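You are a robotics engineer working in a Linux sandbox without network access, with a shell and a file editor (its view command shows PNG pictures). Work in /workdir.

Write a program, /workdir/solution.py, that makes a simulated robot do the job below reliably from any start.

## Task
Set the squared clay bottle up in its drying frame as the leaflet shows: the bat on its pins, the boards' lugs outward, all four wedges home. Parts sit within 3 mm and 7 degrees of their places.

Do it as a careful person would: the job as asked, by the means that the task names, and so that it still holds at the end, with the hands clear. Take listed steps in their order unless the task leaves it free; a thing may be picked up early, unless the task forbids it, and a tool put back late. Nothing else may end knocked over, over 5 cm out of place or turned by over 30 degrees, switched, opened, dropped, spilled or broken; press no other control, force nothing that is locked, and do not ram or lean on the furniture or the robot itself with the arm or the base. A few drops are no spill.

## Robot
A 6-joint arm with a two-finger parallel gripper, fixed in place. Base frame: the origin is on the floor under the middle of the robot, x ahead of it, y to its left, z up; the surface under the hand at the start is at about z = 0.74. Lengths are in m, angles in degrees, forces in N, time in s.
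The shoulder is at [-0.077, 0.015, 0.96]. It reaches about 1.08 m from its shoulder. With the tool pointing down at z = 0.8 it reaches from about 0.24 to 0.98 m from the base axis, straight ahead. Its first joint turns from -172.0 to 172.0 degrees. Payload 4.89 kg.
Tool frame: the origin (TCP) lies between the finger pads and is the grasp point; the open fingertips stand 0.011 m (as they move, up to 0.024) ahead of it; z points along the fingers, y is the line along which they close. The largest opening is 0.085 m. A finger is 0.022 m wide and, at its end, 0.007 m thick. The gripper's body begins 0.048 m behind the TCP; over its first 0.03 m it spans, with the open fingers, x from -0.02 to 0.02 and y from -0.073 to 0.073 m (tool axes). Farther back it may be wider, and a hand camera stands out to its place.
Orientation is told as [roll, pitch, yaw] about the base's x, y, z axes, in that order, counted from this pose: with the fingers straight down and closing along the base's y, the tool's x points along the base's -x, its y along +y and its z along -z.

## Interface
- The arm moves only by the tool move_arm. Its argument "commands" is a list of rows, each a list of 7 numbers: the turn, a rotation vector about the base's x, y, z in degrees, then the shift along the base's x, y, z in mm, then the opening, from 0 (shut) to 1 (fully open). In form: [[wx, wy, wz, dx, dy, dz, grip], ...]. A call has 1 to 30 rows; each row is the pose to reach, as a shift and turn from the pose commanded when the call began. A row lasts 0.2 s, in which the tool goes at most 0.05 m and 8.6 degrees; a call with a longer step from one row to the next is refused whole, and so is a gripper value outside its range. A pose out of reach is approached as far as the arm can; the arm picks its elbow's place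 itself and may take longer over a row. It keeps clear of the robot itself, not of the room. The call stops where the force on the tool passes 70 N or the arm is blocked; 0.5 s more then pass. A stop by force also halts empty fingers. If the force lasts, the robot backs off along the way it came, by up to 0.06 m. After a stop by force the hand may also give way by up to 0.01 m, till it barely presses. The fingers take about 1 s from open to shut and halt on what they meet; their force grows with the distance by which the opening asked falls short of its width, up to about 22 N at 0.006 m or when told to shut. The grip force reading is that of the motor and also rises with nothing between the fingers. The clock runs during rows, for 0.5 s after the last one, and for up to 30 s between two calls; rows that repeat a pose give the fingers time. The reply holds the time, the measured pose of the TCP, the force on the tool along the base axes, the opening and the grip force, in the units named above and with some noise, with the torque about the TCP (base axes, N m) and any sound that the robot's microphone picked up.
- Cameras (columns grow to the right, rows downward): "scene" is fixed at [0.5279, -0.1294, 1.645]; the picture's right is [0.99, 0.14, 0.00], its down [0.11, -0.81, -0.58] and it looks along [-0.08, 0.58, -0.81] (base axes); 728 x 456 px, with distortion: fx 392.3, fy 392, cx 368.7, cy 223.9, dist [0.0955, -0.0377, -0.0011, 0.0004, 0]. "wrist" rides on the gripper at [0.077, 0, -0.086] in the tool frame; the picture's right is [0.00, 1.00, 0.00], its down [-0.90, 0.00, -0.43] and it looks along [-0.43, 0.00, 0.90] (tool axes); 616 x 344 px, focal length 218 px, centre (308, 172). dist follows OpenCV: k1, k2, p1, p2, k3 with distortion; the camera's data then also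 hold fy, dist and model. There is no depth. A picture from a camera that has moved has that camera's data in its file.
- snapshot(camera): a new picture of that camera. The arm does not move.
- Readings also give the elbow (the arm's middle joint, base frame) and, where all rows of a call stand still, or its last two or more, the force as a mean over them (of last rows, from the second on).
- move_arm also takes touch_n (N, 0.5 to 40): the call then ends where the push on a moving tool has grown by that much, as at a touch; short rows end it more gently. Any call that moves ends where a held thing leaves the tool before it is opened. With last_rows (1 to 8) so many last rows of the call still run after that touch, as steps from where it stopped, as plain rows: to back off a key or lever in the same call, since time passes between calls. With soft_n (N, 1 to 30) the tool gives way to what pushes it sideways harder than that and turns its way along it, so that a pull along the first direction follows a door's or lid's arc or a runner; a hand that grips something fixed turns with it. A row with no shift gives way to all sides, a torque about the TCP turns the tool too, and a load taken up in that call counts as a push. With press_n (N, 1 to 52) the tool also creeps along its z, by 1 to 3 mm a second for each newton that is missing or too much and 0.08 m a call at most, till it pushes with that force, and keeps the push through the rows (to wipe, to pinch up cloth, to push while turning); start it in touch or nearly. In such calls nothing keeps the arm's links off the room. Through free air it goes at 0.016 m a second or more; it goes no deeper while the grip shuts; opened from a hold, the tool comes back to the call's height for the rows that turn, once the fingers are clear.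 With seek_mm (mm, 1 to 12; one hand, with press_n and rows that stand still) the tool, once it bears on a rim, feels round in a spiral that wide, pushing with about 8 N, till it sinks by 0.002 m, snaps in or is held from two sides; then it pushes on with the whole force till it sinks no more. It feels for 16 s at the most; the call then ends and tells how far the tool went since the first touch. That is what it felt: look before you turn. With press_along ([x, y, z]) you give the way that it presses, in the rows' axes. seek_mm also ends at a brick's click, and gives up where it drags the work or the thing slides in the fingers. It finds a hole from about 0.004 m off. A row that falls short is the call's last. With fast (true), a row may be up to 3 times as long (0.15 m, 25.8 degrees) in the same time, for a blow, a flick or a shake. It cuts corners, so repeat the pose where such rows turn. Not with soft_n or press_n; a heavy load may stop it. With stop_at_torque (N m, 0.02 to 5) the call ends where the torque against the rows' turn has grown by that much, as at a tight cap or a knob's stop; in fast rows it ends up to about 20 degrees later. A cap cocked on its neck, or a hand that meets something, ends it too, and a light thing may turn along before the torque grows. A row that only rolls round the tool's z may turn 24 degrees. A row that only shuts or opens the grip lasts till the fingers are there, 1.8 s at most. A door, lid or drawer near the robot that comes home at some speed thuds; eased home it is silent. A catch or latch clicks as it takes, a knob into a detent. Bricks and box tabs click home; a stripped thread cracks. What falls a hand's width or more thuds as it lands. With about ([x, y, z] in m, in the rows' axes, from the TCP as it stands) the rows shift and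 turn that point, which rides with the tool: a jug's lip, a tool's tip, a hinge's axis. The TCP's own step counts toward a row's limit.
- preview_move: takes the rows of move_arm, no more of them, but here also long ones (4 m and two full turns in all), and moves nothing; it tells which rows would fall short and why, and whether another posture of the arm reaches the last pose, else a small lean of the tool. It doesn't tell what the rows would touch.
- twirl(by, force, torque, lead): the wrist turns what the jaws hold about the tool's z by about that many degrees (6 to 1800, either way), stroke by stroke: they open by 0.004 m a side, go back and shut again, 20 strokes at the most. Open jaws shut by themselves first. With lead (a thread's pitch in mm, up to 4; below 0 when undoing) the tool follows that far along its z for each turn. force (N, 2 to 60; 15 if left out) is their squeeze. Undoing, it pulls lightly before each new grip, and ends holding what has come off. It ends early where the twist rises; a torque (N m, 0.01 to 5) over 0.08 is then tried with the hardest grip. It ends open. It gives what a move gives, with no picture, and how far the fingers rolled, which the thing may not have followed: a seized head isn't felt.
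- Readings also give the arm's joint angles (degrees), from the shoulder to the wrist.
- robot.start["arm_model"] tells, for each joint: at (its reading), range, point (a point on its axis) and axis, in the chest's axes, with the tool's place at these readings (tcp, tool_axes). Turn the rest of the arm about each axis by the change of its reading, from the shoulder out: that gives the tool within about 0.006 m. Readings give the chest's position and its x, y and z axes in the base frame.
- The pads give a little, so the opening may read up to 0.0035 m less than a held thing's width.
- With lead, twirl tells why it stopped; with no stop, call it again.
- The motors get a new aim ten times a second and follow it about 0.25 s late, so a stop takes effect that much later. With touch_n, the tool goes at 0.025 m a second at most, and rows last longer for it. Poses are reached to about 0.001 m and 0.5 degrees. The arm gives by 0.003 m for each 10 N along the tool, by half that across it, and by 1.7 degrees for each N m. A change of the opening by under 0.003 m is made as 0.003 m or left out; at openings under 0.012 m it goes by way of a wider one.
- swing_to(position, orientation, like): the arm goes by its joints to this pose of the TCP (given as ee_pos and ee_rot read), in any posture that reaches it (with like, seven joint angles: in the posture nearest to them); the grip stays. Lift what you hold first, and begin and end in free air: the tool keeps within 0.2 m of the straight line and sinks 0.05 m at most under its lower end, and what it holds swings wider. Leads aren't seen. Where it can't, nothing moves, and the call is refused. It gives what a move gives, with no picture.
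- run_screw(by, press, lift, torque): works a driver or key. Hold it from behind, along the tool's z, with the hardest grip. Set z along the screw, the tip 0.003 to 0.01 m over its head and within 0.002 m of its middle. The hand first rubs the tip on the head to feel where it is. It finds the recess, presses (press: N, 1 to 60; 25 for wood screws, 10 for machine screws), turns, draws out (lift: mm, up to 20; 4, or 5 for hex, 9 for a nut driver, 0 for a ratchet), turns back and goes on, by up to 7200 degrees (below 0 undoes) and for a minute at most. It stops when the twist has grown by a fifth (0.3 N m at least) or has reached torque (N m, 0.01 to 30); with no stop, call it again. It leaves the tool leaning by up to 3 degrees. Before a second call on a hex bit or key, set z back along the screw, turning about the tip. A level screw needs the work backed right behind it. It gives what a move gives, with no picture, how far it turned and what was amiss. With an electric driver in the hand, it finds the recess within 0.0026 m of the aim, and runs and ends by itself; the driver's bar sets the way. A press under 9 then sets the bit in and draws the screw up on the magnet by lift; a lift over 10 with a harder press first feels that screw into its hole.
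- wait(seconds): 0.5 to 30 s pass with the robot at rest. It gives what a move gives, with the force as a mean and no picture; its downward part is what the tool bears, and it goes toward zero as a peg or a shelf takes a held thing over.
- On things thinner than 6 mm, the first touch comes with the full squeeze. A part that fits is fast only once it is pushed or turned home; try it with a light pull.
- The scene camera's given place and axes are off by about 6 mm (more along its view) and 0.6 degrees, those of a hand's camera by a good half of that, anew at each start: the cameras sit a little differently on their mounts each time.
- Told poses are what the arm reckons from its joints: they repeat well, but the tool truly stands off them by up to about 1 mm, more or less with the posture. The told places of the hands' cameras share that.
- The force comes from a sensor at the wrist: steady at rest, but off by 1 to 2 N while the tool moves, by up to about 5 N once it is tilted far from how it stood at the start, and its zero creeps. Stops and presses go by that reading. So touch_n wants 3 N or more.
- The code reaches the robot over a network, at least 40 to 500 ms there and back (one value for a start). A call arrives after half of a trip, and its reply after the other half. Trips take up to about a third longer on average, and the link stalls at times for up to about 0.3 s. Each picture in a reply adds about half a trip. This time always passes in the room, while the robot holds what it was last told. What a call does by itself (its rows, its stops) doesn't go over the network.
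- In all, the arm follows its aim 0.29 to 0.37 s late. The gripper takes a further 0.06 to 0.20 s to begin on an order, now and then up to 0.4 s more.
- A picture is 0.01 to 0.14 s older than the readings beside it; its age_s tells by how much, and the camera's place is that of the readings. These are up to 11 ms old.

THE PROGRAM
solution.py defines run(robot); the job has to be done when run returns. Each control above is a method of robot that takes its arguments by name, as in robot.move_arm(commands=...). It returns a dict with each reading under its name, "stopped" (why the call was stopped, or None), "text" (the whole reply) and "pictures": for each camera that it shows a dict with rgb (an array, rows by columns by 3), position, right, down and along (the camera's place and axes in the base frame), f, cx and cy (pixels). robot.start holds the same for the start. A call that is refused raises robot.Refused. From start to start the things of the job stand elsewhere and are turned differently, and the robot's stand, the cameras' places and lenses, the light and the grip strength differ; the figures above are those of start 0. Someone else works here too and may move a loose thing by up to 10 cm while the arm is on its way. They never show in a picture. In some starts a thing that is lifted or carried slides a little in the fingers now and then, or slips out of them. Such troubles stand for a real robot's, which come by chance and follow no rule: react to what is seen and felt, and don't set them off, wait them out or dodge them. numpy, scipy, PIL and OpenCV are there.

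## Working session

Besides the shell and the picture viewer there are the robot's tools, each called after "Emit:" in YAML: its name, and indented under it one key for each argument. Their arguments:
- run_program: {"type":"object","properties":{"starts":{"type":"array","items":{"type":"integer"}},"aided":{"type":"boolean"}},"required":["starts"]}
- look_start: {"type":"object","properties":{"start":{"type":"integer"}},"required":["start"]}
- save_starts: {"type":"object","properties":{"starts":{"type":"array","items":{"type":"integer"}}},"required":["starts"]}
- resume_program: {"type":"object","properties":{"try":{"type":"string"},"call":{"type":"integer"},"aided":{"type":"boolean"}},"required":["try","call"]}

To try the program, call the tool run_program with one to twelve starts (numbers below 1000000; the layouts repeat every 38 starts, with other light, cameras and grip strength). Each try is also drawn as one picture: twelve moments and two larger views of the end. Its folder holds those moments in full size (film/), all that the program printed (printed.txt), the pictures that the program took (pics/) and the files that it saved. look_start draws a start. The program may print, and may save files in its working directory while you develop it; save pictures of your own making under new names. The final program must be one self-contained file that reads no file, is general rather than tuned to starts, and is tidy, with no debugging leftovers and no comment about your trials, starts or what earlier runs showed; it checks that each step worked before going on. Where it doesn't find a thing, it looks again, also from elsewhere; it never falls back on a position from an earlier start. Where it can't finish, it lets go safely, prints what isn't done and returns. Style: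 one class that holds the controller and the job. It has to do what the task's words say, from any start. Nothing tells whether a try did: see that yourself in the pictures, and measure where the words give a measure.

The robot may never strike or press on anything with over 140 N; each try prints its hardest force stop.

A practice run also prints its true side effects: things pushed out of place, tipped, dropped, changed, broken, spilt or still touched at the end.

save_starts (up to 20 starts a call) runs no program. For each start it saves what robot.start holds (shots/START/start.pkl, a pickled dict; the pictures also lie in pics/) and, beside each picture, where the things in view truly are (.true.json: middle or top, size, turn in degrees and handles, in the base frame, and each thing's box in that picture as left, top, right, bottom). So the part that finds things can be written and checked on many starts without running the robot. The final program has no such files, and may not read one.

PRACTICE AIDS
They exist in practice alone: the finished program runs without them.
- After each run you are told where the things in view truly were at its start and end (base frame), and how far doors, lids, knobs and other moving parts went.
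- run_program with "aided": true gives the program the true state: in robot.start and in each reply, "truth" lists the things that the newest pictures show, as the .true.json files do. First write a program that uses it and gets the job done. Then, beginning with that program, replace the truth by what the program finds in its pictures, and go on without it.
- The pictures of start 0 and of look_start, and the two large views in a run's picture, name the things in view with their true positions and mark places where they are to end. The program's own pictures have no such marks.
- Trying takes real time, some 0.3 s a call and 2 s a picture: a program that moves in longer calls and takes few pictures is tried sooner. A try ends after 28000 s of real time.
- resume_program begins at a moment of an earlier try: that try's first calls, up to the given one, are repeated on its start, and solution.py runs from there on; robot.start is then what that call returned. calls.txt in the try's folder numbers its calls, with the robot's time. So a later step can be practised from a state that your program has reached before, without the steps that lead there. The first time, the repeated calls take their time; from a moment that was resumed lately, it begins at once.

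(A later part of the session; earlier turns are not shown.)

```bash
cd /workdir && wc -l src/*.py && cat src/a_base.py
```

```text
  271 src/a_base.py
  129 src/b_camera.py
  135 src/c_fit.py
  290 src/d_find.py
  258 src/e_plan.py
  626 src/f_job.py
 1709 total
"""Sets the squared clay bottle up in its drying frame.

Order of work, as on the leaflet: bat, two boards, bottle, two boards, collar, four wedges.
Everything is found with the wrist camera, by fitting the parts' edges to its pictures.
Lengths are in mm, angles in degrees, poses are 4 x 4 matrices in the robot's base frame.
"""
from contextlib import suppress
from functools import lru_cache
from itertools import islice, product
from types import SimpleNamespace as Record

import cv2
import numpy as np
from numpy.linalg import inv, norm
from scipy.optimize import least_squares
from scipy.spatial import ConvexHull
from scipy.spatial.transform import Rotation

TABLE, STAND_TOP = 740.0, 770.0
UP = np.array([0.0, 0.0, 1.0])


# ---------------------------------------------------------------- poses

def frame(axes, origin):
    pose = np.eye(4)
    pose[:3, :3], pose[:3, 3] = axes, origin
    return pose


def shift(x=0.0, y=0.0, z=0.0):
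    return frame(np.eye(3), (x, y, z))


def turn(x=0.0, y=0.0, z=0.0):
    """The pose that is turned by this rotation vector."""
    return frame(cv2.Rodrigues(np.radians([float(x), float(y), float(z)]))[0], 0.0)


def placed(pose, points):
    """Points of a pose's own frame, seen from outside it. Takes a stack of poses too."""
    return points @ np.swapaxes(pose[..., :3, :3], -1, -2) + pose[..., None, :3, 3]


def unit(vectors):
    return vectors / (norm(vectors, axis=-1, keepdims=True) + 1e-12)


def bearing(vector):
    return np.degrees(np.arctan2(vector[1], vector[0]))


def polar(radius, azimuth, z=TABLE):
    return np.array([radius * np.cos(np.radians(azimuth)), radius * np.sin(np.radians(azimuth)), z])


def difference(start, end):
    """The turn and the shift, along the base's axes, that lead from one pose to another."""
    spin = Rotation.from_matrix(end[:3, :3] @ start[:3, :3].T).as_rotvec(degrees=True)
    return spin, end[:3, 3] - start[:3, 3]


def apart(start, end):
    """Angle and distance between two poses."""
    return tuple(norm(part) for part in difference(start, end))


def line(start, end, step, angle=7.5):
    """Evenly spaced poses after start, up to end."""
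    spin, way = difference(start, end)
    count = int(np.ceil(max(norm(way) / step, norm(spin) / angle, 1e-6)))
    return [frame(turn(*spin * share)[:3, :3] @ start[:3, :3], start[:3, 3] + way * share)
            for share in np.arange(1, count + 1) / count]


# ---------------------------------------------------------------- the arm

DOWN = turn(y=180)
SHOULDER = np.array([60.0, 0.0, 960.0])
UPPER_ARM, FOREARM, SIDE_STEP, WRIST_STEP, HAND = 425.0, 392.0, 134.0, 100.0, 242.0
JOINT_LOW = np.array([-165.0, -90.0, 14.0, -62.0, 20.0, -174.0])
JOINT_HIGH = np.array([165.0, 108.0, 158.0, 268.0, 160.0, 174.0])
FULLY_OPEN = 85.0


def posture(tools):
    """Inverse kinematics, elbow up, for a stack of tool poses."""
    tools = np.asarray(tools).reshape(-1, 4, 4)
    x, y, z, tcp = (tools[:, :3, k] for k in range(4))
    wrist = tcp - HAND * z - SHOULDER
    reach = np.maximum(np.hypot(wrist[:, 0], wrist[:, 1]), SIDE_STEP)
    swing = np.arctan2(wrist[:, 1], wrist[:, 0]) - np.arcsin(SIDE_STEP / reach)
    ahead = np.stack([np.cos(swing), np.sin(swing), 0 * swing], 1)
    left = np.cross(UP, ahead)
    link = unit(np.cross(z, left))
    knee = wrist - WRIST_STEP * link
    out, high = (knee * ahead).sum(1), knee[:, 2]
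    cosine = np.clip((out ** 2 + high ** 2 - UPPER_ARM ** 2 - FOREARM ** 2) / (2 * UPPER_ARM * FOREARM), -1, 1)
    bend = np.arccos(cosine)
    lean = np.arctan2(out, high) - np.arctan2(FOREARM * np.sin(bend), UPPER_ARM + FOREARM * cosine)
    pitch = np.arctan2(-link[:, 2], (link * ahead).sum(1))
    side = np.arccos(np.clip((z * left).sum(1), -1, 1))
    roll = np.arctan2((link * y).sum(1), -(link * x).sum(1))
    joints = np.degrees(np.stack([swing, lean, bend, lean + bend - pitch, side, roll], 1))
    elbow = UPPER_ARM * (np.sin(lean)[:, None] * ahead + np.cos(lean)[:, None] * UP)
    cuff = knee - SIDE_STEP * left
    spine = [wrist + 90 * z, wrist + 45 * z, wrist, wrist - 15 * z, (wrist + knee) / 2, knee, knee - 12 * link,
             (knee + cuff) / 2, cuff] + [cuff + (elbow - cuff) * share for share in (0.15, 0.3, 0.5)]
    return Record(slack=np.minimum(joints - JOINT_LOW, JOINT_HIGH - joints).min(1), joints=joints,
                  angles=np.degrees(np.stack([swing, pitch, side, roll], 1)), spine=np.stack(spine, 1) + SHOULDER)


def tool_axes(swing, pitch, side, roll):
    """The tool's axes for the four angles that posture() gives."""
    return (turn(z=swing) @ turn(y=pitch) @ turn(x=90 - side) @ DOWN @ turn(z=roll))[:3, :3]


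def arc(start, end, bow=0.0):
    """Poses from start to end, round the base, that keep the wrist's joints within their ranges."""
    angles = posture([start, end]).angles
    radii = [norm(pose[:2, 3]) for pose in (start, end)]
    azimuths = [bearing(pose[:2, 3]) for pose in (start, end)]
    length = norm(end[:3, 3] - start[:3, 3]) + 2 * abs(bow)
    count = int(np.ceil(max(length / 12, np.abs(angles[1] - angles[0]).sum() / 4, 1)))
    poses = []
    for share in np.arange(1, count + 1) / count:
        def mix(a, b):
            return a + (b - a) * share
        spot = polar(mix(*radii) + bow * np.sin(np.pi * share), mix(*azimuths), mix(start[2, 3], end[2, 3]))
        poses.append(frame(tool_axes(*mix(*angles)), spot))
    return poses


def fingertip(opening):
    """How far the fingertips stand ahead of the TCP."""
    return float(np.interp(opening, [0, 13, 28, 42, 54, 60, 72, 85], [23.9, 24, 23.5, 22.2, 19.9, 18.9, 15.5, 10.7]))


def box(x0, x1, y0, y1, z0, z1):
    return np.array(list(product((x0, x1), (y0, y1), (z0, z1))), float)


def finger_boxes(opening):
    half, tip = opening / 2, fingertip(opening)
    one = [box(-11, 11, half, half + 7.5, tip - 39, tip),
           box(-10, 10, half + 5, half + 13.5, tip - 39, tip - 7),
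           box(-10, 10, half + 5, half + 24, tip - 45, tip - 30),
           box(-20, 20, half - 6, half + 38, tip - 60, tip - 39),
           box(-20, 20, 20, min(73, half + 46), -90, tip - 55)]
    return one + [corners * [1, -1, 1] for corners in one]


@lru_cache(None)
def hand_points(opening):
    """Points on the skin of the fingers, the gripper's body and its cameras, in the tool's frame."""
    rigid = [box(-20, 20, -25, 25, -90, -48), box(-34, 34, -34, 34, -150, -85),
             box(62, 99, -22, 22, -114, -76), box(34, 62, -15, 15, -125, -100), box(-52, -30, -17, 17, -120, -72)]
    points = []
    for corners in finger_boxes(opening) + rigid:
        low, high = corners.min(0), corners.max(0)
        pitch = 7.5 if high[2] > 0 else 16
        grid = np.array(list(product(*(np.linspace(a, b, int(np.ceil((b - a) / pitch)) + 1)
                                       for a, b in zip(low, high)))))
        on_faces = (np.isclose(grid, low) | np.isclose(grid, high)).sum(1)
        points.append(grid[(on_faces > 1) | np.isclose(grid[:, 2], high[2])])
    return np.concatenate(points)


# ---------------------------------------------------------------- the parts' shapes

def ring(radius, z, x=0.0, sides=24):
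    angles = (np.arange(sides) + 0.5) * 2 * np.pi / sides
    radius = radius / np.cos(np.pi / sides)
    return np.stack([x + radius * np.cos(angles), radius * np.sin(angles), np.full(sides, float(z))], 1)


def drum(radius, z0, z1, top_radius=None, x=0.0, sides=24):
    return np.concatenate([ring(radius, z0, x, sides), ring(top_radius or radius, z1, x, sides)])


def oblong(x0, x1, y0, y1, z):
    return np.array([[x0, y0, z], [x1, y0, z], [x1, y1, z], [x0, y1, z]], float)


def squircle(half, power, z):
    points = ring(1.0, z, sides=32)
    points[:, :2] *= half / norm(points[:, :2], power, axis=1, keepdims=True)
    return points


def depth_in(shape, points):
    """Distance of points from a shape, negative inside it; a little short off its corners."""
    return np.maximum.reduceat(shape.planes[:, :3] @ points.T + shape.planes[:, 3:], shape.first).min(0)


def make_shape(name, solids, marks=(), unseen=(), pitch=3.0, crease=0.8):
    """A rigid body of convex solids, with points along its edges. Marks are outlines on level faces."""
    planes, edges = [], []
    for index, corners in enumerate([*solids, *unseen]):
        hull = ConvexHull(corners)
        planes.append(np.unique(hull.equations.round(5), axis=0))
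        for face, others in enumerate(hull.neighbors if index < len(solids) else ()):
            for k, other in enumerate(others):
                normals = hull.equations[[face, other], :3]
                if other > face and normals[0] @ normals[1] < 0.9995:
                    edges.append((*corners[np.delete(hull.simplices[face], k)], *normals, False))
    edges += [(a, b, UP, UP, True) for loop in marks for a, b in zip(loop, np.roll(loop, -1, 0))]
    shape = Record(name=name, solids=list(solids), pitch=pitch,
                   planes=np.concatenate(planes), first=np.cumsum([0] + [len(p) for p in planes[:-1]]))
    samples = []
    for a, b, one, other, mark in edges:
        count = max(1, round(norm(b - a) / pitch))
        samples += [(a + (b - a) * (k + 0.5) / count, unit(b - a), one, other, [mark] * 3) for k in range(count)]
    samples = np.random.default_rng(0).permutation(np.array(samples, float))
    points, along, one, other, mark = samples.transpose(1, 0, 2)
    mark = mark[:, 0] > 0
    out, across = unit(one + other), unit(one - other)
    free = [depth_in(shape, points + 0.3 * (out + sign * 1.6 * across)) > 0 for sign in (1, -1)]
    covered = depth_in(shape, points + 0.3 * out) < 0
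    keep = mark | np.where(covered, free[0] != free[1], free[0] & free[1])
    lift = 0.4 * np.where(covered[:, None], np.where(free[0][:, None], across, -across), out)
    shape.points, shape.along, shape.one, shape.other = points[keep], along[keep], one[keep], other[keep]
    shape.lifted = (points + lift)[keep]
    shape.sharp = (mark | ((one * other).sum(1) < crease))[keep]
    everything = np.concatenate([*solids, *unseen])
    shape.low, shape.high = everything.min(0), everything.max(0)
    shape.middle = (shape.low + shape.high) / 2
    shape.radius = norm(everything - shape.middle, axis=1).max()
    between = (shape.points + np.roll(shape.points, 1, 0)) / 2
    shape.inner = between[np.argsort(depth_in(shape, between))[:40]]
    return shape


def section(half_width, y0, y1, z):
    return oblong(-half_width, half_width, y0, y1, z)


PIN_RADIUS, SLOT_RADIUS, SLOT_DEPTH, BAT_HEIGHT = 85.0, 33.9, 18.0, 27.0
BOARD_WIDTH, BOARD_HEIGHT, LUG_TOP = 54.0, 116.0, 92.0
COLLAR_HEIGHT, HEAD_HEIGHT, BOTTLE_HEIGHT = 16.0, 20.0, 150.0
RACK_SLOTS, RACK_FLOOR = (-78.0, -26.0, 26.0, 78.0), 8.0
WEDGE_SLOTS, WEDGE_RACK_HEIGHT = (-72.0, -24.0, 24.0, 72.0), 44.0

# A board's origin is the middle of its foot, a wedge's the top of its blade; both have y outward.
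BOARD = make_shape("board", [
    np.concatenate([section(25.5, -3.5, 3.5, 0), section(27, -5, 5, 2.5), section(27, -5, 5, 108),
                    section(27, -5, 1.75, 115.6)]),
    box(15, 26, 5, 13, 83, 91.6), box(-26, -15, 5, 13, 83, 91.6)], pitch=2.5, crease=0.9)
WEDGE = make_shape("wedge", [box(-14, 14, 0.2, 12.4, -0.3, 19.5),
                             np.concatenate([section(10.2, 0.2, 6.4, -0.3), section(7.75, 0, 1.4, -34.8)])], pitch=1.5)
COLLAR = make_shape("collar", [placed(turn(z=90 * k), box(*sides, 0, COLLAR_HEIGHT)) for k in range(4) for sides in (
    (45.15, 53.5, -74, 74), (39.7, 45.15, 10.6, 74), (39.7, 45.15, -74, -10.6))])
BOTTLE = make_shape("bottle", [
    np.concatenate([squircle(26, 6, 0), squircle(28, 6, 4), squircle(28, 6, 88), squircle(21, 2.5, 106), ring(13, 121)]),
    drum(13, 121, 140),
    np.concatenate([ring(13, 140), ring(17.5, 146), ring(18.2, 147.7), ring(17.5, 149.3), ring(15.8, BOTTLE_HEIGHT)])],
    pitch=2.5)
# The bat's origin is the top of its plinth; its holes, and the wheel's pins, lie on the x axis.
BAT = make_shape(
    "bat",
    [drum(100, -BAT_HEIGHT, -SLOT_DEPTH, sides=64), box(-51, 51, -51, 51, -SLOT_DEPTH, 0),
     box(-20, 20, 76, 88, -SLOT_DEPTH, -0.5), box(-20, 20, -88, -76, -SLOT_DEPTH, -0.5)],
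    marks=[mark for side in (1, -1) for mark in (
        oblong(side * 28.45, side * 39.3, -27.7, 27.7, 0), ring(6.1, -SLOT_DEPTH, side * PIN_RADIUS))])
WHEEL = make_shape("wheel", [drum(97.6, -10, 0, sides=64)] + [drum(4.8, 0, 14.5, 2.6, side * PIN_RADIUS, 16) for side in (1, -1)],
                   unseen=[drum(60, -45, -10, sides=12)], pitch=1.5)
STAND = make_shape("stand", [drum(60, 0, STAND_TOP - TABLE)])
RACK = make_shape("board rack", [box(-38, 38, -100, 100, 0, 26)],
                  marks=[section(28, y - 5.8, y + 5.8, 26) for y in RACK_SLOTS])
WEDGE_RACK = make_shape("wedge rack", [box(-22, 22, -95, 95, 0, WEDGE_RACK_HEIGHT)],
                        marks=[section(10.4, y, y + 6.3, WEDGE_RACK_HEIGHT) for y in WEDGE_SLOTS])
```

```bash
cd /workdir && cat src/e_plan.py
```

```text
# ---------------------------------------------------------------- room to move

FAR, TALLEST, ARM_RADIUS = 40.0, 290.0, 56.0


def gaps(points, things, room=None, reach=FAR):
    """Distances of points from the nearest thing and, given a room, from what stands round the bare table."""
    flat = points.reshape(-1, 3)
    least = np.full(len(flat), reach)
    low = np.flatnonzero(flat[:, 2] < TABLE + TALLEST + reach)
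    spots = flat[low]
    if room is not None:
        height = spots[:, 2] - TABLE
        aside = look_up(room, room.clear, spots) + 10 + 0.25 * height
        least[low] = np.minimum(reach, np.maximum(aside, height - TALLEST))
    squares = np.einsum("ij,ij->i", spots, spots)
    for thing in things:
        shape, centre = thing.shape, middle(thing)
        near = np.flatnonzero(squares - spots @ (2 * centre) < (shape.radius + reach) ** 2 - centre @ centre)
        if len(near):
            local = (spots[near] - thing.pose[:3, 3]) @ thing.pose[:3, :3]
            boxed = (np.abs(local - shape.middle) < shape.high - shape.middle + reach).all(1)
            index = low[near[boxed]]
            least[index] = np.minimum(least[index], depth_in(shape, local[boxed]))
    return least.reshape(points.shape[:-1])


def leeway(tools, opening, things, room, load=None):
    """For each tool pose: the joints' slack, the gap to all around, and the height above the table.
    load holds the points of a carried thing, in the tool's frame."""
    tools = np.asarray(tools)
    arm = posture(tools)
    found = Record(slack=arm.slack.reshape(tools.shape[:-2]), gap=np.full(tools.shape[:-2], -FAR),
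                   height=np.zeros(tools.shape[:-2]))
    reached = found.slack > 0
    if reached.any():
        skin = hand_points(round(opening))
        points = placed(tools[reached], skin if load is None else np.concatenate([skin, load]))
        spine = arm.spine[reached.ravel()]
        arm_gap = np.minimum(gaps(spine, things, room, FAR + ARM_RADIUS), spine[..., 2] - TABLE).min(1) - ARM_RADIUS
        found.gap[reached] = np.minimum(gaps(points, things, room).min(1), arm_gap)
        found.height[reached] = points[..., 2].min(1) - TABLE
    return found


def skin_of(shape, pose):
    return placed(pose, shape.points[:260])


def raised(tool, z):
    """The tool at this height, drawn in as far as the arm's reach asks."""
    poses = [frame(tool[:3, :3], polar(norm(tool[:2, 3]) - pull, bearing(tool[:2, 3]), z)) for pull in range(0, 300, 10)]
    return poses[int(np.argmax(posture(poses).slack > min(4, posture(tool).slack[0] - 0.5)))]


def route(start, end, measure, margin, floor=0.0):
    """The lowest way up, round the base and down that keeps the margin; failing that, the widest; or None."""
    def widths(poses):
        found = measure(poses)
        return np.minimum(found.gap, found.height)

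    at_ends = np.minimum(widths([start, end]) - 2, margin)
    best, best_spare = None, 3.0 - margin
    for rise, bow in product((0, 20, 45, 75, 110, 160, 220), (0, -90, 90)):
        top = max(start[2, 3], end[2, 3], floor) + rise
        up, over = raised(start, top), raised(end, top)
        legs = line(start, up, 12), arc(up, over, bow), line(over, end, 12)
        path = [pose for leg in legs for pose in leg]
        needed = np.repeat([at_ends[0], margin, at_ends[1]], [len(leg) for leg in legs])
        found = widths(path)
        spare = np.where(found > np.minimum(needed, 3.0), found - needed, -np.inf).min()
        if spare >= 0:
            return path
        if spare > best_spare:
            best, best_spare = path, spare
    return best


# ---------------------------------------------------------------- grasps and places

HOVER, LIFT = 50.0, 45.0
FLOOR = Record(shape=None, pose=shift())


def grasps(tips, along, closing, width, opening, cost=0.0, roll=0.0):
    """A grasp with the camera on either side: the fingers come along one way, till their middle is at tips."""
    along, closing = np.array(along, float), np.array(closing, float)
    tool = frame(np.stack([np.cross(closing, along), closing, along], 1), tips) @ turn(x=roll)
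    return [Record(tool=tool @ turn(z=side) @ shift(z=-fingertip(width)), width=width, opening=opening, cost=cost)
            for side in (0, 180)]


def upright_grasps(tips, width, opening, turns):
    """Grasps from straight above that close along x, and their copies turned about the thing's z."""
    return [grasp for spin in (turn(z=angle) for angle in turns)
            for grasp in grasps(spin[:3, :3] @ tips, -UP, spin[:3, 0], width, opening)]


def top_grasps():
    """A standing board by its edges, with the hand to the lugs' side."""
    return [grasp for bite, lean, offset in product((22, 16), (0, 9, 18), (8.0, 4.0)) for grasp in grasps(
        (0, offset, BOARD_HEIGHT - bite), turn(x=-lean)[:3, :3] @ -UP, (1, 0, 0), BOARD_WIDTH, 64.0,
        0.03 * lean + 0.1 * (22 - bite) + 0.05 * offset)]


def side_grasps(shape, centre, size, spots, bites, rolls=(0,)):
    """Grasps of a slab of this width and thickness round the centre's z axis, by its edges, from either face, with the
    hand leaning towards its top or its foot. The best spot along it and the best bite come first."""
    found = []
    for face, lean, spot, bite, roll in product((1, -1), (55, 45, 35, 25, 12, 0, -20, -40), spots, bites, rolls):
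        sine, cosine = np.sin(np.radians(lean)), np.cos(np.radians(lean))
        tips = (0, face * (bite - size[1] / 2 - 11 * abs(sine)), spot)
        cost = 0.012 * abs(lean - 42) + 0.012 * abs(spot - spots[0]) + 0.09 * (bites[0] - bite) + 0.25 * abs(roll)
        found += grasps(tips, (0, face * cosine, -sine), (1, 0, 0), size[0], size[0] + 10, cost, roll)
    for grasp in found:
        grasp.tool = centre @ grasp.tool
    body, hand = [Record(shape=shape, pose=shift())], hand_points(round(size[0] + 10))
    return [grasp for grasp in found if gaps(placed(grasp.tool, hand), body, reach=5.0).min() > 1.5]


# The grasps with which things go to their places, and sets of those with which they can be stood up.
BAT.grasps = upright_grasps((0, 0, -6), 56.9, 60.5, [0])
BOTTLE.grasps = upright_grasps((0, 0, 124), 32.0, 52.0, range(0, 180, 30))
COLLAR.grasps = [grasp for end in (1, -1) for grasp in upright_grasps((46.6, 67 * end, 2.5), 13.8, 25.0, range(0, 360, 90))]
WEDGE.grasps = [grasp for lean in (0, 12, 24) for grasp in grasps(
    (0, 13.0, 4), turn(x=-lean)[:3, :3] @ -UP, (1, 0, 0), 28.0, 39.0, 0.1 * lean)]
BOARD.grasps = top_grasps()
BAT.other_grasps = COLLAR.other_grasps = []
BOARD.other_grasps = [side_grasps(BOARD, shift(), (BOARD_WIDTH, 10), (86, 72, 100, 56, 38, 22), (15, 11, 8), (0, 7, -7))]
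WEDGE.other_grasps = [side_grasps(WEDGE, shift(y=6.3), (28, 12.6), (6, 10, 14), (16, 10.8, 9)),
                      side_grasps(WEDGE, shift(y=6.3) @ turn(z=90), (12.6, 28), (6, 10, 14), (24, 18))]
BOTTLE.other_grasps = [side_grasps(BOTTLE, shift(), (56, 56), (60, 45), (42, 34))]


def place(anchor, pose, way, cost=0.0):
    """Where a thing is to go, in the anchor's frame, and the shifts from there at which it pauses on its way in.
    The camera has the best view from the side that the thing comes from."""
    return Record(anchor=anchor, pose=pose, way=[shift(*offset) @ pose for offset in way], cost=cost,
                  side=unit(np.array(way[0]) * [1.0, 1.0, 0.0]))


def tightness(found):
    """The cost of small gaps and of joints near their limits, along the last axis of what leeway() gives."""
    gap, slack = found.gap.min(-1), found.slack.min(-1)
    cost = 12 / np.maximum(gap, 0.1) + 3 / (np.maximum(slack, 0) + 1)
    return np.where((gap > 1.5) & (found.height.min(-1) > 1.2), cost, np.inf)


def placing_costs(tool, opening, places, things, room):
    """The cost of each place, for a hand that holds the thing at this tool pose in its frame."""
    ways = [[spot.way[0], spot.way[-1], spot.way[-1] if spot.anchor is FLOOR else spot.pose] for spot in places]
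    ways = [[spot.anchor.pose @ pose @ tool for pose in way] for spot, way in zip(places, ways)]
    ways = [way + [way[-1] @ shift(z=-back) for back in (20, HOVER)] for way in ways]
    costs = [spot.cost + norm(spot.side) - (spot.pose @ tool)[:3, 0] @ spot.side for spot in places]
    return tightness(leeway(ways, opening, things, room)) + costs


def way_out(thing, others):
    """Shifts that take a thing away: straight up, or first out from under whatever is over it. None if neither."""
    points = placed(thing.pose, thing.shape.points[:600])
    over = [other for other in others if other.shape.name in ("wheel", "board", "bottle")]
    allowed = min(gaps(points, over).min() - 1.0, 1.0)
    for reach in (0, 25, 50, 80):
        slides = [polar(reach, azimuth, 3.0) for azimuth in range(0, 360 if reach else 1, 30)]
        ways = [[slide * share for share in (0.2, 0.5, 1)] + [slide + z * UP for z in range(4, 45, 6)] for slide in slides]
        widths = gaps(points + np.array(ways)[:, :, None], over).min((1, 2))
        if widths.max() > allowed:
            slide = slides[widths.argmax()]
            return [slide, slide + LIFT * UP] if reach else [LIFT * UP]
    return None


def choose(thing, options, places, things, room):
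    """The cheapest grasp and place that the hand has room for, or None."""
    others = [other for other in things if other is not thing]
    out = way_out(thing, others)
    if out is None or not places:
        return None
    tools = thing.pose @ np.array([grasp.tool for grasp in options])
    possible = np.flatnonzero((tools[:, 2, 2] < -0.3) & (posture(tools).slack > 0))
    costs = np.array([grasp.cost for grasp in options])
    best = None
    for batch in np.array_split(possible[np.argsort(costs[possible])], len(possible) // 60 + 1):
        if len(batch) == 0 or (best and costs[batch].min() > best.cost):
            break
        ways = [[tool @ shift(z=-back) for back in (0, 10, 25, HOVER)] + [shift(*step) @ tool for step in out]
                for tool in tools[batch]]
        taking = costs[batch] + tightness(leeway(ways, options[0].opening, others, room)) + 3.0 * (len(out) - 1)
        for cost, index in sorted(zip(taking, batch)):
            if cost >= (best.cost if best else np.inf):
                break
            totals = cost + placing_costs(options[index].tool, options[index].opening, places, others, room)
            if totals.min() < (best.cost if best else np.inf):
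                best = Record(thing=thing, grasp=options[index], places=places, out=out, cost=totals.min())
    return best


def rack_places(shape, things):
    """The free slots of the rack for things of this shape."""
    places = []
    for rack in things:
        if rack.shape is RACK and shape is BOARD:
            places += [place(rack, shift(0, y, RACK_FLOOR) @ turn(z=way), [(0, 0, 45), (0, 0, 22.5)])
                       for y in RACK_SLOTS for way in (0, 180)]
        if rack.shape is WEDGE_RACK and shape is WEDGE:
            places += [place(rack, shift(0, y + 0.3, WEDGE_RACK_HEIGHT + 4), [(0, 0, 58), (0, 1.8, 34)]) for y in WEDGE_SLOTS]
    return [spot for spot in places if gaps(skin_of(shape, spot.anchor.pose @ spot.pose),
                                            [thing for thing in things if thing is not spot.anchor]).min() > 8]


def table_places(shape, things, room, near):
    """Free spots of the table that are easy to reach. A lying thing is turned with its top towards the robot."""
    spots = np.array([polar(radius, bearing(near) + aside, TABLE + 8) for radius in range(450, 800, 45)
                      for aside in range(-60, 61, 4)])
    spare = np.minimum(gaps(spots, things, reach=220.0), look_up(room, room.inside, spots) - 30) - shape.radius
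    costs = norm(spots - near, axis=1) / 200 + 60 / np.clip(spare + 10, 1, 70)
    places = []
    for _ in range(3):
        spot, cost = spots[costs.argmin()], costs.min()
        if spare[costs.argmin()] > 5:
            for (rank, bed), heading in product(enumerate(shape.put_downs), (0, 50, -50, 100, -100, 155, -155)):
                pose = turn(z=bearing(spot) + 180 + heading - bearing(bed[:, 2])) @ bed
                pose = shift(*(spot - placed(pose, shape.middle[None])[0])[:2]) @ pose
                places.append(place(FLOOR, pose, [(0, 0, 28), (0, 0, 6)], cost + rank + abs(heading) / 100))
        costs[norm(spots - spot, axis=1) < 90] = np.inf
    return places


def drag_plan(thing, things, room):
    """How shut fingers, pressed on a thing's top, can draw it to where there is more room; None if they can't."""
    others = [other for other in things if other is not thing]
    points = placed(thing.pose, thing.shape.points[:600])
    centre = middle(thing)
    column = centre + np.arange(-10.0, thing.shape.radius, 0.25)[:, None] * UP
    top = column[gaps(column, [thing]) < 0][-1]
    allowed = min(gaps(points, others).min() - 1.0, 4.0)

    def merit(way):
        room_there = min(gaps(points + way, others).min(), look_up(room, room.inside, points + way).min() - 20)
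        return room_there - max(0.0, norm((centre + way - SHOULDER)[:2]) - 880) - 0.05 * norm(way)

    ways = [polar(reach, azimuth, 0.0) for reach in (40, 80, 120, 160) for azimuth in range(0, 360, 20)]
    ways = [way for way in ways if merit(way) > merit(0 * way) + 5
            and gaps(points + np.linspace(0.1, 1, 10)[:, None, None] * way, others).min() > allowed]
    tools = []
    for lean, aside, side in product((0, 15, 30, 42, 52), (0, 25, -25), (0, 180)):
        tool = turn(z=bearing(centre - SHOULDER) + aside) @ turn(y=-lean) @ DOWN @ turn(z=side)
        tip = placed(tool, np.array([[-11.0, 0, fingertip(0)], [11.0, 0, fingertip(0)]]))
        tools.append(shift(*(top - (tip[tip[:, 2].argmin()] if lean else tip.mean(0)))) @ tool)
    for way in sorted(ways, key=merit, reverse=True)[:6]:
        steps = [shift(*(share * way + rise * UP)) for share, rise in ((0, 30), (0, 0), (0.3, 0), (0.6, 0), (1, 0), (1, 30))]
        costs = tightness(leeway([[move @ tool for move in steps] for tool in tools], 0, others, room))
        costs += np.arange(len(tools)) * 0.02
        if costs.min() < np.inf:
            return Record(thing=thing, grasp=None, tool=tools[costs.argmin()], way=way, cost=costs.min() + 6)
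    return None
```

```bash
cd /workdir && sed -n 1,330p src/f_job.py
```

```text
# ---------------------------------------------------------------- the job

def step(name, shape, anchor, pose, turns, way, side=0):
    """A step of the leaflet: a thing of this shape is to sit at pose in its anchor, on one of the anchor's sides."""
    outer = turn(z=90 * side)
    return Record(name=name, shape=shape, anchor=anchor, poses=[outer @ pose @ turn(z=angle) for angle in turns],
                  way=placed(outer, np.array(way, float)))


def board_step(side):
    return step(f"board {side + 1}", BOARD, BAT, shift(0, SLOT_RADIUS, -SLOT_DEPTH), [0], [(0, 18, 42), (0, 0.3, 22.5)], side)


def wedge_step(side):
    return step(f"wedge {side + 1}", WEDGE, COLLAR, shift(0, 39.1, COLLAR_HEIGHT), [0], [(0, 8, 62), (0, 1.8, 38)], side)


SQUARE = (0, 90, 180, 270)
STEPS = [step("bat", BAT, WHEEL, shift(z=BAT_HEIGHT), (0, 180), [(0, 0, 40), (0, 0, 19)]),
         board_step(0), board_step(1),
         step("bottle", BOTTLE, BAT, shift(-0.3, 0.3), SQUARE, [(30, -30, 18), (3, -3, 6), (0, 0, 3.5)]),
         board_step(2), board_step(3),
         step("collar", COLLAR, BAT, shift(z=LUG_TOP - SLOT_DEPTH), SQUARE, [(0, 0, 95), (0, 0, 29)]),
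         *map(wedge_step, range(4))]
COUNTS = [(WHEEL, 1), (BAT, 1), (BOTTLE, 1), (COLLAR, 1), (RACK, 1), (BOARD, 4), (WEDGE, 4)]
# Views over the table: azimuth from the wheel's, distance from the base, the camera's heading and its slant.
SURVEY = [(28, 720, -90, 0), (20, 840, 0, 24), (16, 560, 0, 0), (-2, 700, 90, 0), (-12, 840, 0, 24),
          (-22, 700, -90, 0), (-28, 500, 0, 0), (-36, 820, 0, 24), (-44, 680, 90, 0)]
TRAVEL_HEIGHT = 1000.0
HOPS = [(0, 0), (0, 2), (0, -2), (2, 0), (-2, 0), (0, 4.5), (0, -4.5), (4, 0), (-4, 0), (0, 7), (0, -7)]
IN_HAND, SLID = (1.5, 0.15, 1.5, 0.15, 0.2, 0.2), (1.5, 3, 1.5, 0.4, 0.2, 3)
SEATED, STILL = (0.1, 0.1, 0.5, 0.5, 0.5, 0.15), (0.01, 0.01, 0.1, 0.2, 0.2, 0.02)
PARTS, RACKS = ("bat", "board", "bottle", "collar", "wedge"), ("board rack", "wedge rack")
MOST_MOVES, MOST_MISHAPS = 80, 8


def among(thing, things):
    return any(thing is other for other in things)


class Job:
    """Controls the arm and does the job. InterruptedError is a mishap that another attempt may get over."""

    def __init__(self, robot):
        self.robot = robot
        self.things, self.room = [], None
        self.mount, self.camera_offsets = MOUNT, []
        self.held, self.grip, self.last_seen = None, None, None
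        self.opening, self.tries = FULLY_OPEN, 0
        self.read(robot.start)

    # ------------------------------------------------------------ moving

    def read(self, reply):
        axes = Rotation.from_euler("xyz", reply["ee_rot"], degrees=True).as_matrix() @ DOWN[:3, :3]
        self.tool = frame(axes, 1000 * np.asarray(reply["ee_pos"]))
        self.width = 1000 * reply["grip_width"]
        self.force = np.asarray(reply["force"])
        if self.held:
            self.held.pose = self.tool @ self.grip.hold

    def send(self, poses, **options):
        """Runs through the poses, one row each. False if the arm stopped early or fell short."""
        size = 30 if options else 20
        for first in range(0, len(poses), size):
            rows = poses[first:first + size]
            commands = [[*map(float, np.concatenate(difference(self.tool, pose))), self.opening / FULLY_OPEN] for pose in rows]
            try:
                reply = self.robot.move_arm(commands=commands, **options)
            except self.robot.Refused as refusal:
                raise InterruptedError("a move was refused") from refusal
            self.read(reply)
            if self.held and self.width < self.grip.width - 4:
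                lost, self.held = self.held, None
                self.lose(lost, middle(lost))
                raise InterruptedError(f"the {lost.shape.name} slipped out of the fingers")
            if reply["stopped"] or apart(self.tool, rows[-1])[1] > 12:
                return False
        return True

    def follow(self, poses):
        """Moves through free air."""
        rows, last = [], self.tool
        for pose, following in zip(poses, poses[1:] + [None]):
            if following is None or (np.array(apart(last, following)) > (7.5, 30)).any():
                rows += line(last, pose, 30)
                last = pose
        if not self.send(rows + rows[-1:]):
            self.send(line(self.tool, raised(self.tool, self.tool[2, 3] + 40), 10))
            raise InterruptedError("the arm was stopped on its way")

    def feel(self, poses, force=4.0, pace=1.5):
        """Creeps through the poses. False if it touched something before the last."""
        rows = [row for start, end in zip([self.tool] + poses, poses) for row in line(start, end, pace, 1.0)]
        return self.send(rows, touch_n=force)

    def set_opening(self, opening):
        self.opening = float(np.clip(opening, 0, FULLY_OPEN))
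        self.send([self.tool] * 3)

    def measure(self, tools):
        load = skin_of(self.held.shape, self.grip.hold) if self.held else None
        return leeway(tools, self.grip.width if self.held else self.opening, self.obstacles(), self.room, load)

    def way_to(self, tool):
        far = apart(self.tool, tool)[1] > 130
        return route(self.tool, tool, self.measure, 18.0, TRAVEL_HEIGHT if far and not self.held else 0.0)

    def go(self, tool):
        path = self.way_to(tool)
        if path is None:
            raise InterruptedError("there is no free way")
        self.follow(path)

    # ------------------------------------------------------------ looking

    def all(self, shape):
        return [thing for thing in self.things if thing.shape is shape]

    def others(self, thing):
        return [other for other in self.things if other is not thing]

    def obstacles(self):
        return self.others(self.held)

    def snap(self):
        data = self.robot.snapshot(camera="wrist")["pictures"]["wrist"]
        camera = told_camera(data)
        self.camera_offsets.append(np.concatenate(difference(camera, self.tool @ MOUNT)))
        picture = make_picture(data, tool_from_camera(camera, np.mean(self.camera_offsets[:13], 0)), self.width, self.mount)
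        picture.told = camera
        return picture

    def look(self, target, distance, headings, slant):
        """Pictures of a spot from about these headings, which count from the way out from the base."""
        pictures = []
        for heading in headings:
            views = [viewpoint(target, distance + back, bearing(target) + heading * share + aside, slant + steeper)
                     for back, steeper, share, aside in product((0, 60, 130), (0, -12, 12), (1, 0.6, 0.25), (0, 15))]
            found = self.measure(views)
            paths = (self.way_to(views[index]) for index in np.flatnonzero((found.gap > 30) & (found.slack > 2))[:4])
            path = next(filter(None, paths), None)
            if path:
                self.follow(path)
                pictures.append(self.snap())
        return pictures

    def spot_wheel(self):
        """Roughly where the wheel is: the bluest disc of its size."""
        azimuth = bearing(self.tool[:2, 3])
        self.follow([shift(z=max(1.0, 1100 - self.tool[2, 3])) @ self.tool])
        self.follow(arc(self.tool, viewpoint(polar(660, azimuth), 620, azimuth, 14)))
        picture = self.snap()
        grid = level_grid(polar(660, azimuth, 785), 700, 4.0)
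        blueness, valid = from_above(picture, picture.tones[..., 2].copy(), grid, 70)
        blueness = np.where(valid, np.minimum(blueness - np.median(blueness[valid]), 0.6), 0).astype(np.float32)
        radii = 4 * np.hypot(*np.mgrid[-32:33, -32:33])
        disc, rim = radii < 95, (radii > 101) & (radii < 125)
        match = cv2.filter2D(blueness, -1, disc / disc.sum() - rim / rim.sum())
        match[np.abs(norm(grid[..., :2], axis=2) - 690) > 210] = 0
        return grid.reshape(-1, 3)[match.argmax()].astype(float)

    def sweep(self, wheel, variation):
        """Pictures of the whole work area. Each variation stands a little elsewhere."""
        azimuth = bearing(wheel) + (0, 7, -7)[variation % 3]
        views = [(polar(radius + (0, 60, -60)[variation % 3], azimuth + aside), 430, azimuth + aside + heading, slant)
                 for aside, radius, heading, slant in SURVEY]
        views += [(wheel, 300, azimuth + heading, slant) for heading, slant in ((-90, 20), (0, 35), (90, 20))]
        pictures = []
        for target, height, heading, slant in views:
            view = viewpoint(target, height / np.cos(np.radians(slant)), heading, slant)
            path = self.way_to(view) if self.room else arc(self.tool, view)
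            if path and posture(path).slack.min() > 0:
                self.follow(path)
                pictures.append(self.snap())
        return pictures

    def missing(self):
        return [(shape, count - len(self.all(shape))) for shape, count in COUNTS if len(self.all(shape)) < count]

    def add_missing(self, pictures, centre, reach, unusual):
        fields = edge_fields(pictures, centre, reach)
        for shape, count in self.missing():
            found = find(shape, count, self.things, pictures, fields, unusual)
            self.things += found
            for thing in found:
                near = nearest_pictures(pictures, middle(thing))
                if shape is WHEEL:
                    orient_wheel(thing, near, self.things)
                else:
                    settle(thing, near, self.things)
        self.add_supports(pictures)

    def add_supports(self, pictures):
        """The bat's stand and the wedges' rack, which are known by what they bear."""
        for bat in self.all(BAT):
            if abs(bat.pose[2, 3] - STAND_TOP - BAT_HEIGHT) < 3:
                self.things = [thing for thing in self.things if thing.shape is not STAND]
                self.things.append(Record(shape=STAND, pose=shift(*bat.pose[:2, 3], TABLE)))
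        racked = [wedge for wedge in self.all(WEDGE) if wedge.level and wedge.pose[2, 2] > 0.9 and not self.on_wheel(wedge)]
        if racked and not any(off_slot(racked[-1].pose, rack) < 17 for rack in self.all(WEDGE_RACK)):
            self.things = [thing for thing in self.things if thing.shape is not WEDGE_RACK]
            self.things.append(rack_of(racked[::-1], pictures, self.things))
        for wedge, rack in product(racked, self.all(WEDGE_RACK)):
            wedge.pose = min((wedge.pose @ flip for flip in WEDGE.flips), key=lambda pose: off_slot(pose, rack))

    def survey(self):
        """Calibrates the camera, finds the parts and maps the table."""
        spot = self.spot_wheel()
        pictures = []
        for variation in range(3):
            pictures += self.sweep(spot, variation)
            if variation == 0:
                for picture in pictures:
                    picture.tool = tool_from_camera(picture.told, np.mean(self.camera_offsets, 0))
                    set_mount(picture, MOUNT)
                self.mount = calibrate(pictures)
            self.add_missing(pictures, polar(700, bearing(spot) - 8), 640, variation > 0)
            if not self.missing():
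                self.room = map_room(pictures, self.things, middle(self.all(WHEEL)[0]))
                return
        raise RuntimeError(f"I can't find every {self.missing()[0][0].name}")

    def lose(self, thing, spot):
        self.things = self.others(thing)
        self.last_seen = np.array([spot[0], spot[1], TABLE + 30])

    def search(self):
        """Looks for lost things: round where one was last seen, then further off, then everywhere."""
        for distance, headings, reach in ((370, (-75, 0, 75), 190), (520, (-110, -35, 35, 110), 380)):
            pictures = self.look(self.last_seen, distance, headings, 22)
            if pictures:
                self.add_missing(pictures, self.last_seen, reach, True)
            if not self.missing():
                return
        wheel = middle(self.all(WHEEL)[0])
        for variation in range(2):
            self.add_missing(self.sweep(wheel, variation), polar(700, bearing(wheel) - 8), 640, True)
            if not self.missing():
                return
        raise RuntimeError(f"I can't find every {self.missing()[0][0].name}")

    def refit(self, thing, pictures):
        """Fits a resting thing anew; False if the pictures don't show it there."""
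        way = min(thing.shape.rests, key=lambda way: abs(way.pose[2, 2] - thing.pose[2, 2]))
        others = self.others(thing)
        variants = [turn(), *way.variants] if thing.shape is BOARD and not thing.level else [turn()]
        trial = best_fit(thing.shape, [thing.pose @ variant for variant in variants], pictures, others,
                         way.spread if thing.level else FREE)
        kept = apart(trial.pose, thing.pose)[0] < 20
        settle(trial, pictures, others, min(thing.lead, 25.0) * kept)
        if trial.score < 0.6 * min(thing.score, 0.55) or not plausible(trial, way, pictures):
            return False
        vars(thing).update(vars(trial))
        return True

    def notice_moves(self, pictures):
        """Drops from the map what these pictures should show clearly, but don't."""
        for thing in self.things:
            close = [picture for picture in pictures if norm(picture.camera[:3, 3] - middle(thing)) < 450]
            if thing.shape.name in PARTS + RACKS and not self.on_wheel(thing):
                share, count = agreement(thing, close, self.things)
                if share < 0.13 and count > 120:
                    self.lose(thing, middle(thing))
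        if self.missing():
            raise InterruptedError(f"a {self.missing()[0][0].name} is not where it was")

    def inspect(self, thing):
        pictures = self.look(middle(thing), 200 + thing.shape.radius, (-55, 55), 28)
        if not self.refit(thing, pictures):
            self.lose(thing, middle(thing))
        self.notice_moves(pictures)
        self.add_supports(pictures)
        return pictures

    # ------------------------------------------------------------ taking and placing

    def back_off(self):
        self.follow(line(self.tool, self.tool @ shift(z=-HOVER), 10))

    def has_moved(self, thing, picture):
        trial = Record(shape=thing.shape, pose=thing.pose)
        others = self.others(thing)
        fit(trial, [picture], others, SEATED, reaches=(3, 1.5))
        share, count = agreement(trial, [picture], others)
        return share < 0.4 * thing.score and count > 20

    def take(self, plan, pictures):
        thing, grasp = plan.thing, plan.grasp
        self.set_opening(grasp.opening)
        self.go(thing.pose @ grasp.tool @ shift(z=-HOVER))
        picture = self.snap()
        if self.has_moved(thing, picture):
            raise InterruptedError(f"the {thing.shape.name} has been moved")
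        fit(thing, pictures + [picture], self.things, BEDDED if thing.level else FREE, reaches=(2, 1.5))
        target = thing.pose @ grasp.tool
        if not self.feel([target @ shift(z=-25), target], pace=2.5):
            if apart(self.tool, target)[1] > 3:
                self.back_off()
                grasp.cost += 1.5
                raise InterruptedError("the fingers met something on their way in")
            self.follow([self.tool @ shift(z=-1.5)])
        if self.has_moved(thing, self.snap()):
            self.back_off()
            raise InterruptedError(f"the {thing.shape.name} has been moved")
        self.set_opening(grasp.width - 9)
        if abs(self.width - grasp.width) > 3.5:
            self.set_opening(grasp.opening)
            self.back_off()
            grasp.cost += 1.5
            raise InterruptedError(f"the fingers didn't get the {thing.shape.name}")
        hold = inv(self.tool) @ thing.pose
        hold[1, 3] = inv(grasp.tool)[1, 3]
        self.held = thing
        self.grip = Record(hold=hold, width=self.width, opening=grasp.opening, origin=thing.pose, edges=None, slid=False)
        ends = [self.tool] + [shift(*way) @ self.tool for way in plan.out]
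        self.follow([pose for start, end in zip(ends, ends[1:]) for pose in line(start, end, 8)])

    def fit_hold(self, picture, slides, spread):
        """The best fit of the held thing after one of these swings about the pads, shifts aside and sags."""
        pivot = picture.tool @ shift(z=12) @ turn(y=bearing(-picture.tool[2, [2, 0]]))
        starts = [nudged(picture.tool @ self.grip.hold, pivot, (0, swing, 0, aside, 0, sag)) for swing, aside, sag in slides]
        return best_fit(self.held.shape, starts, [picture], self.obstacles(), spread, pivot)

    def tour(self):
        """Three poses that turn the held thing to and fro, with as much room round it as can be had."""
        centre, best, best_gap = shift(*middle(self.held)), [self.tool] * 3, 0.0
        for yaws, rise, heading in product(((-16, 16), (32, 16), (-32, -16), (0, 0)), (0, 15, 40), (45, 135)):
```

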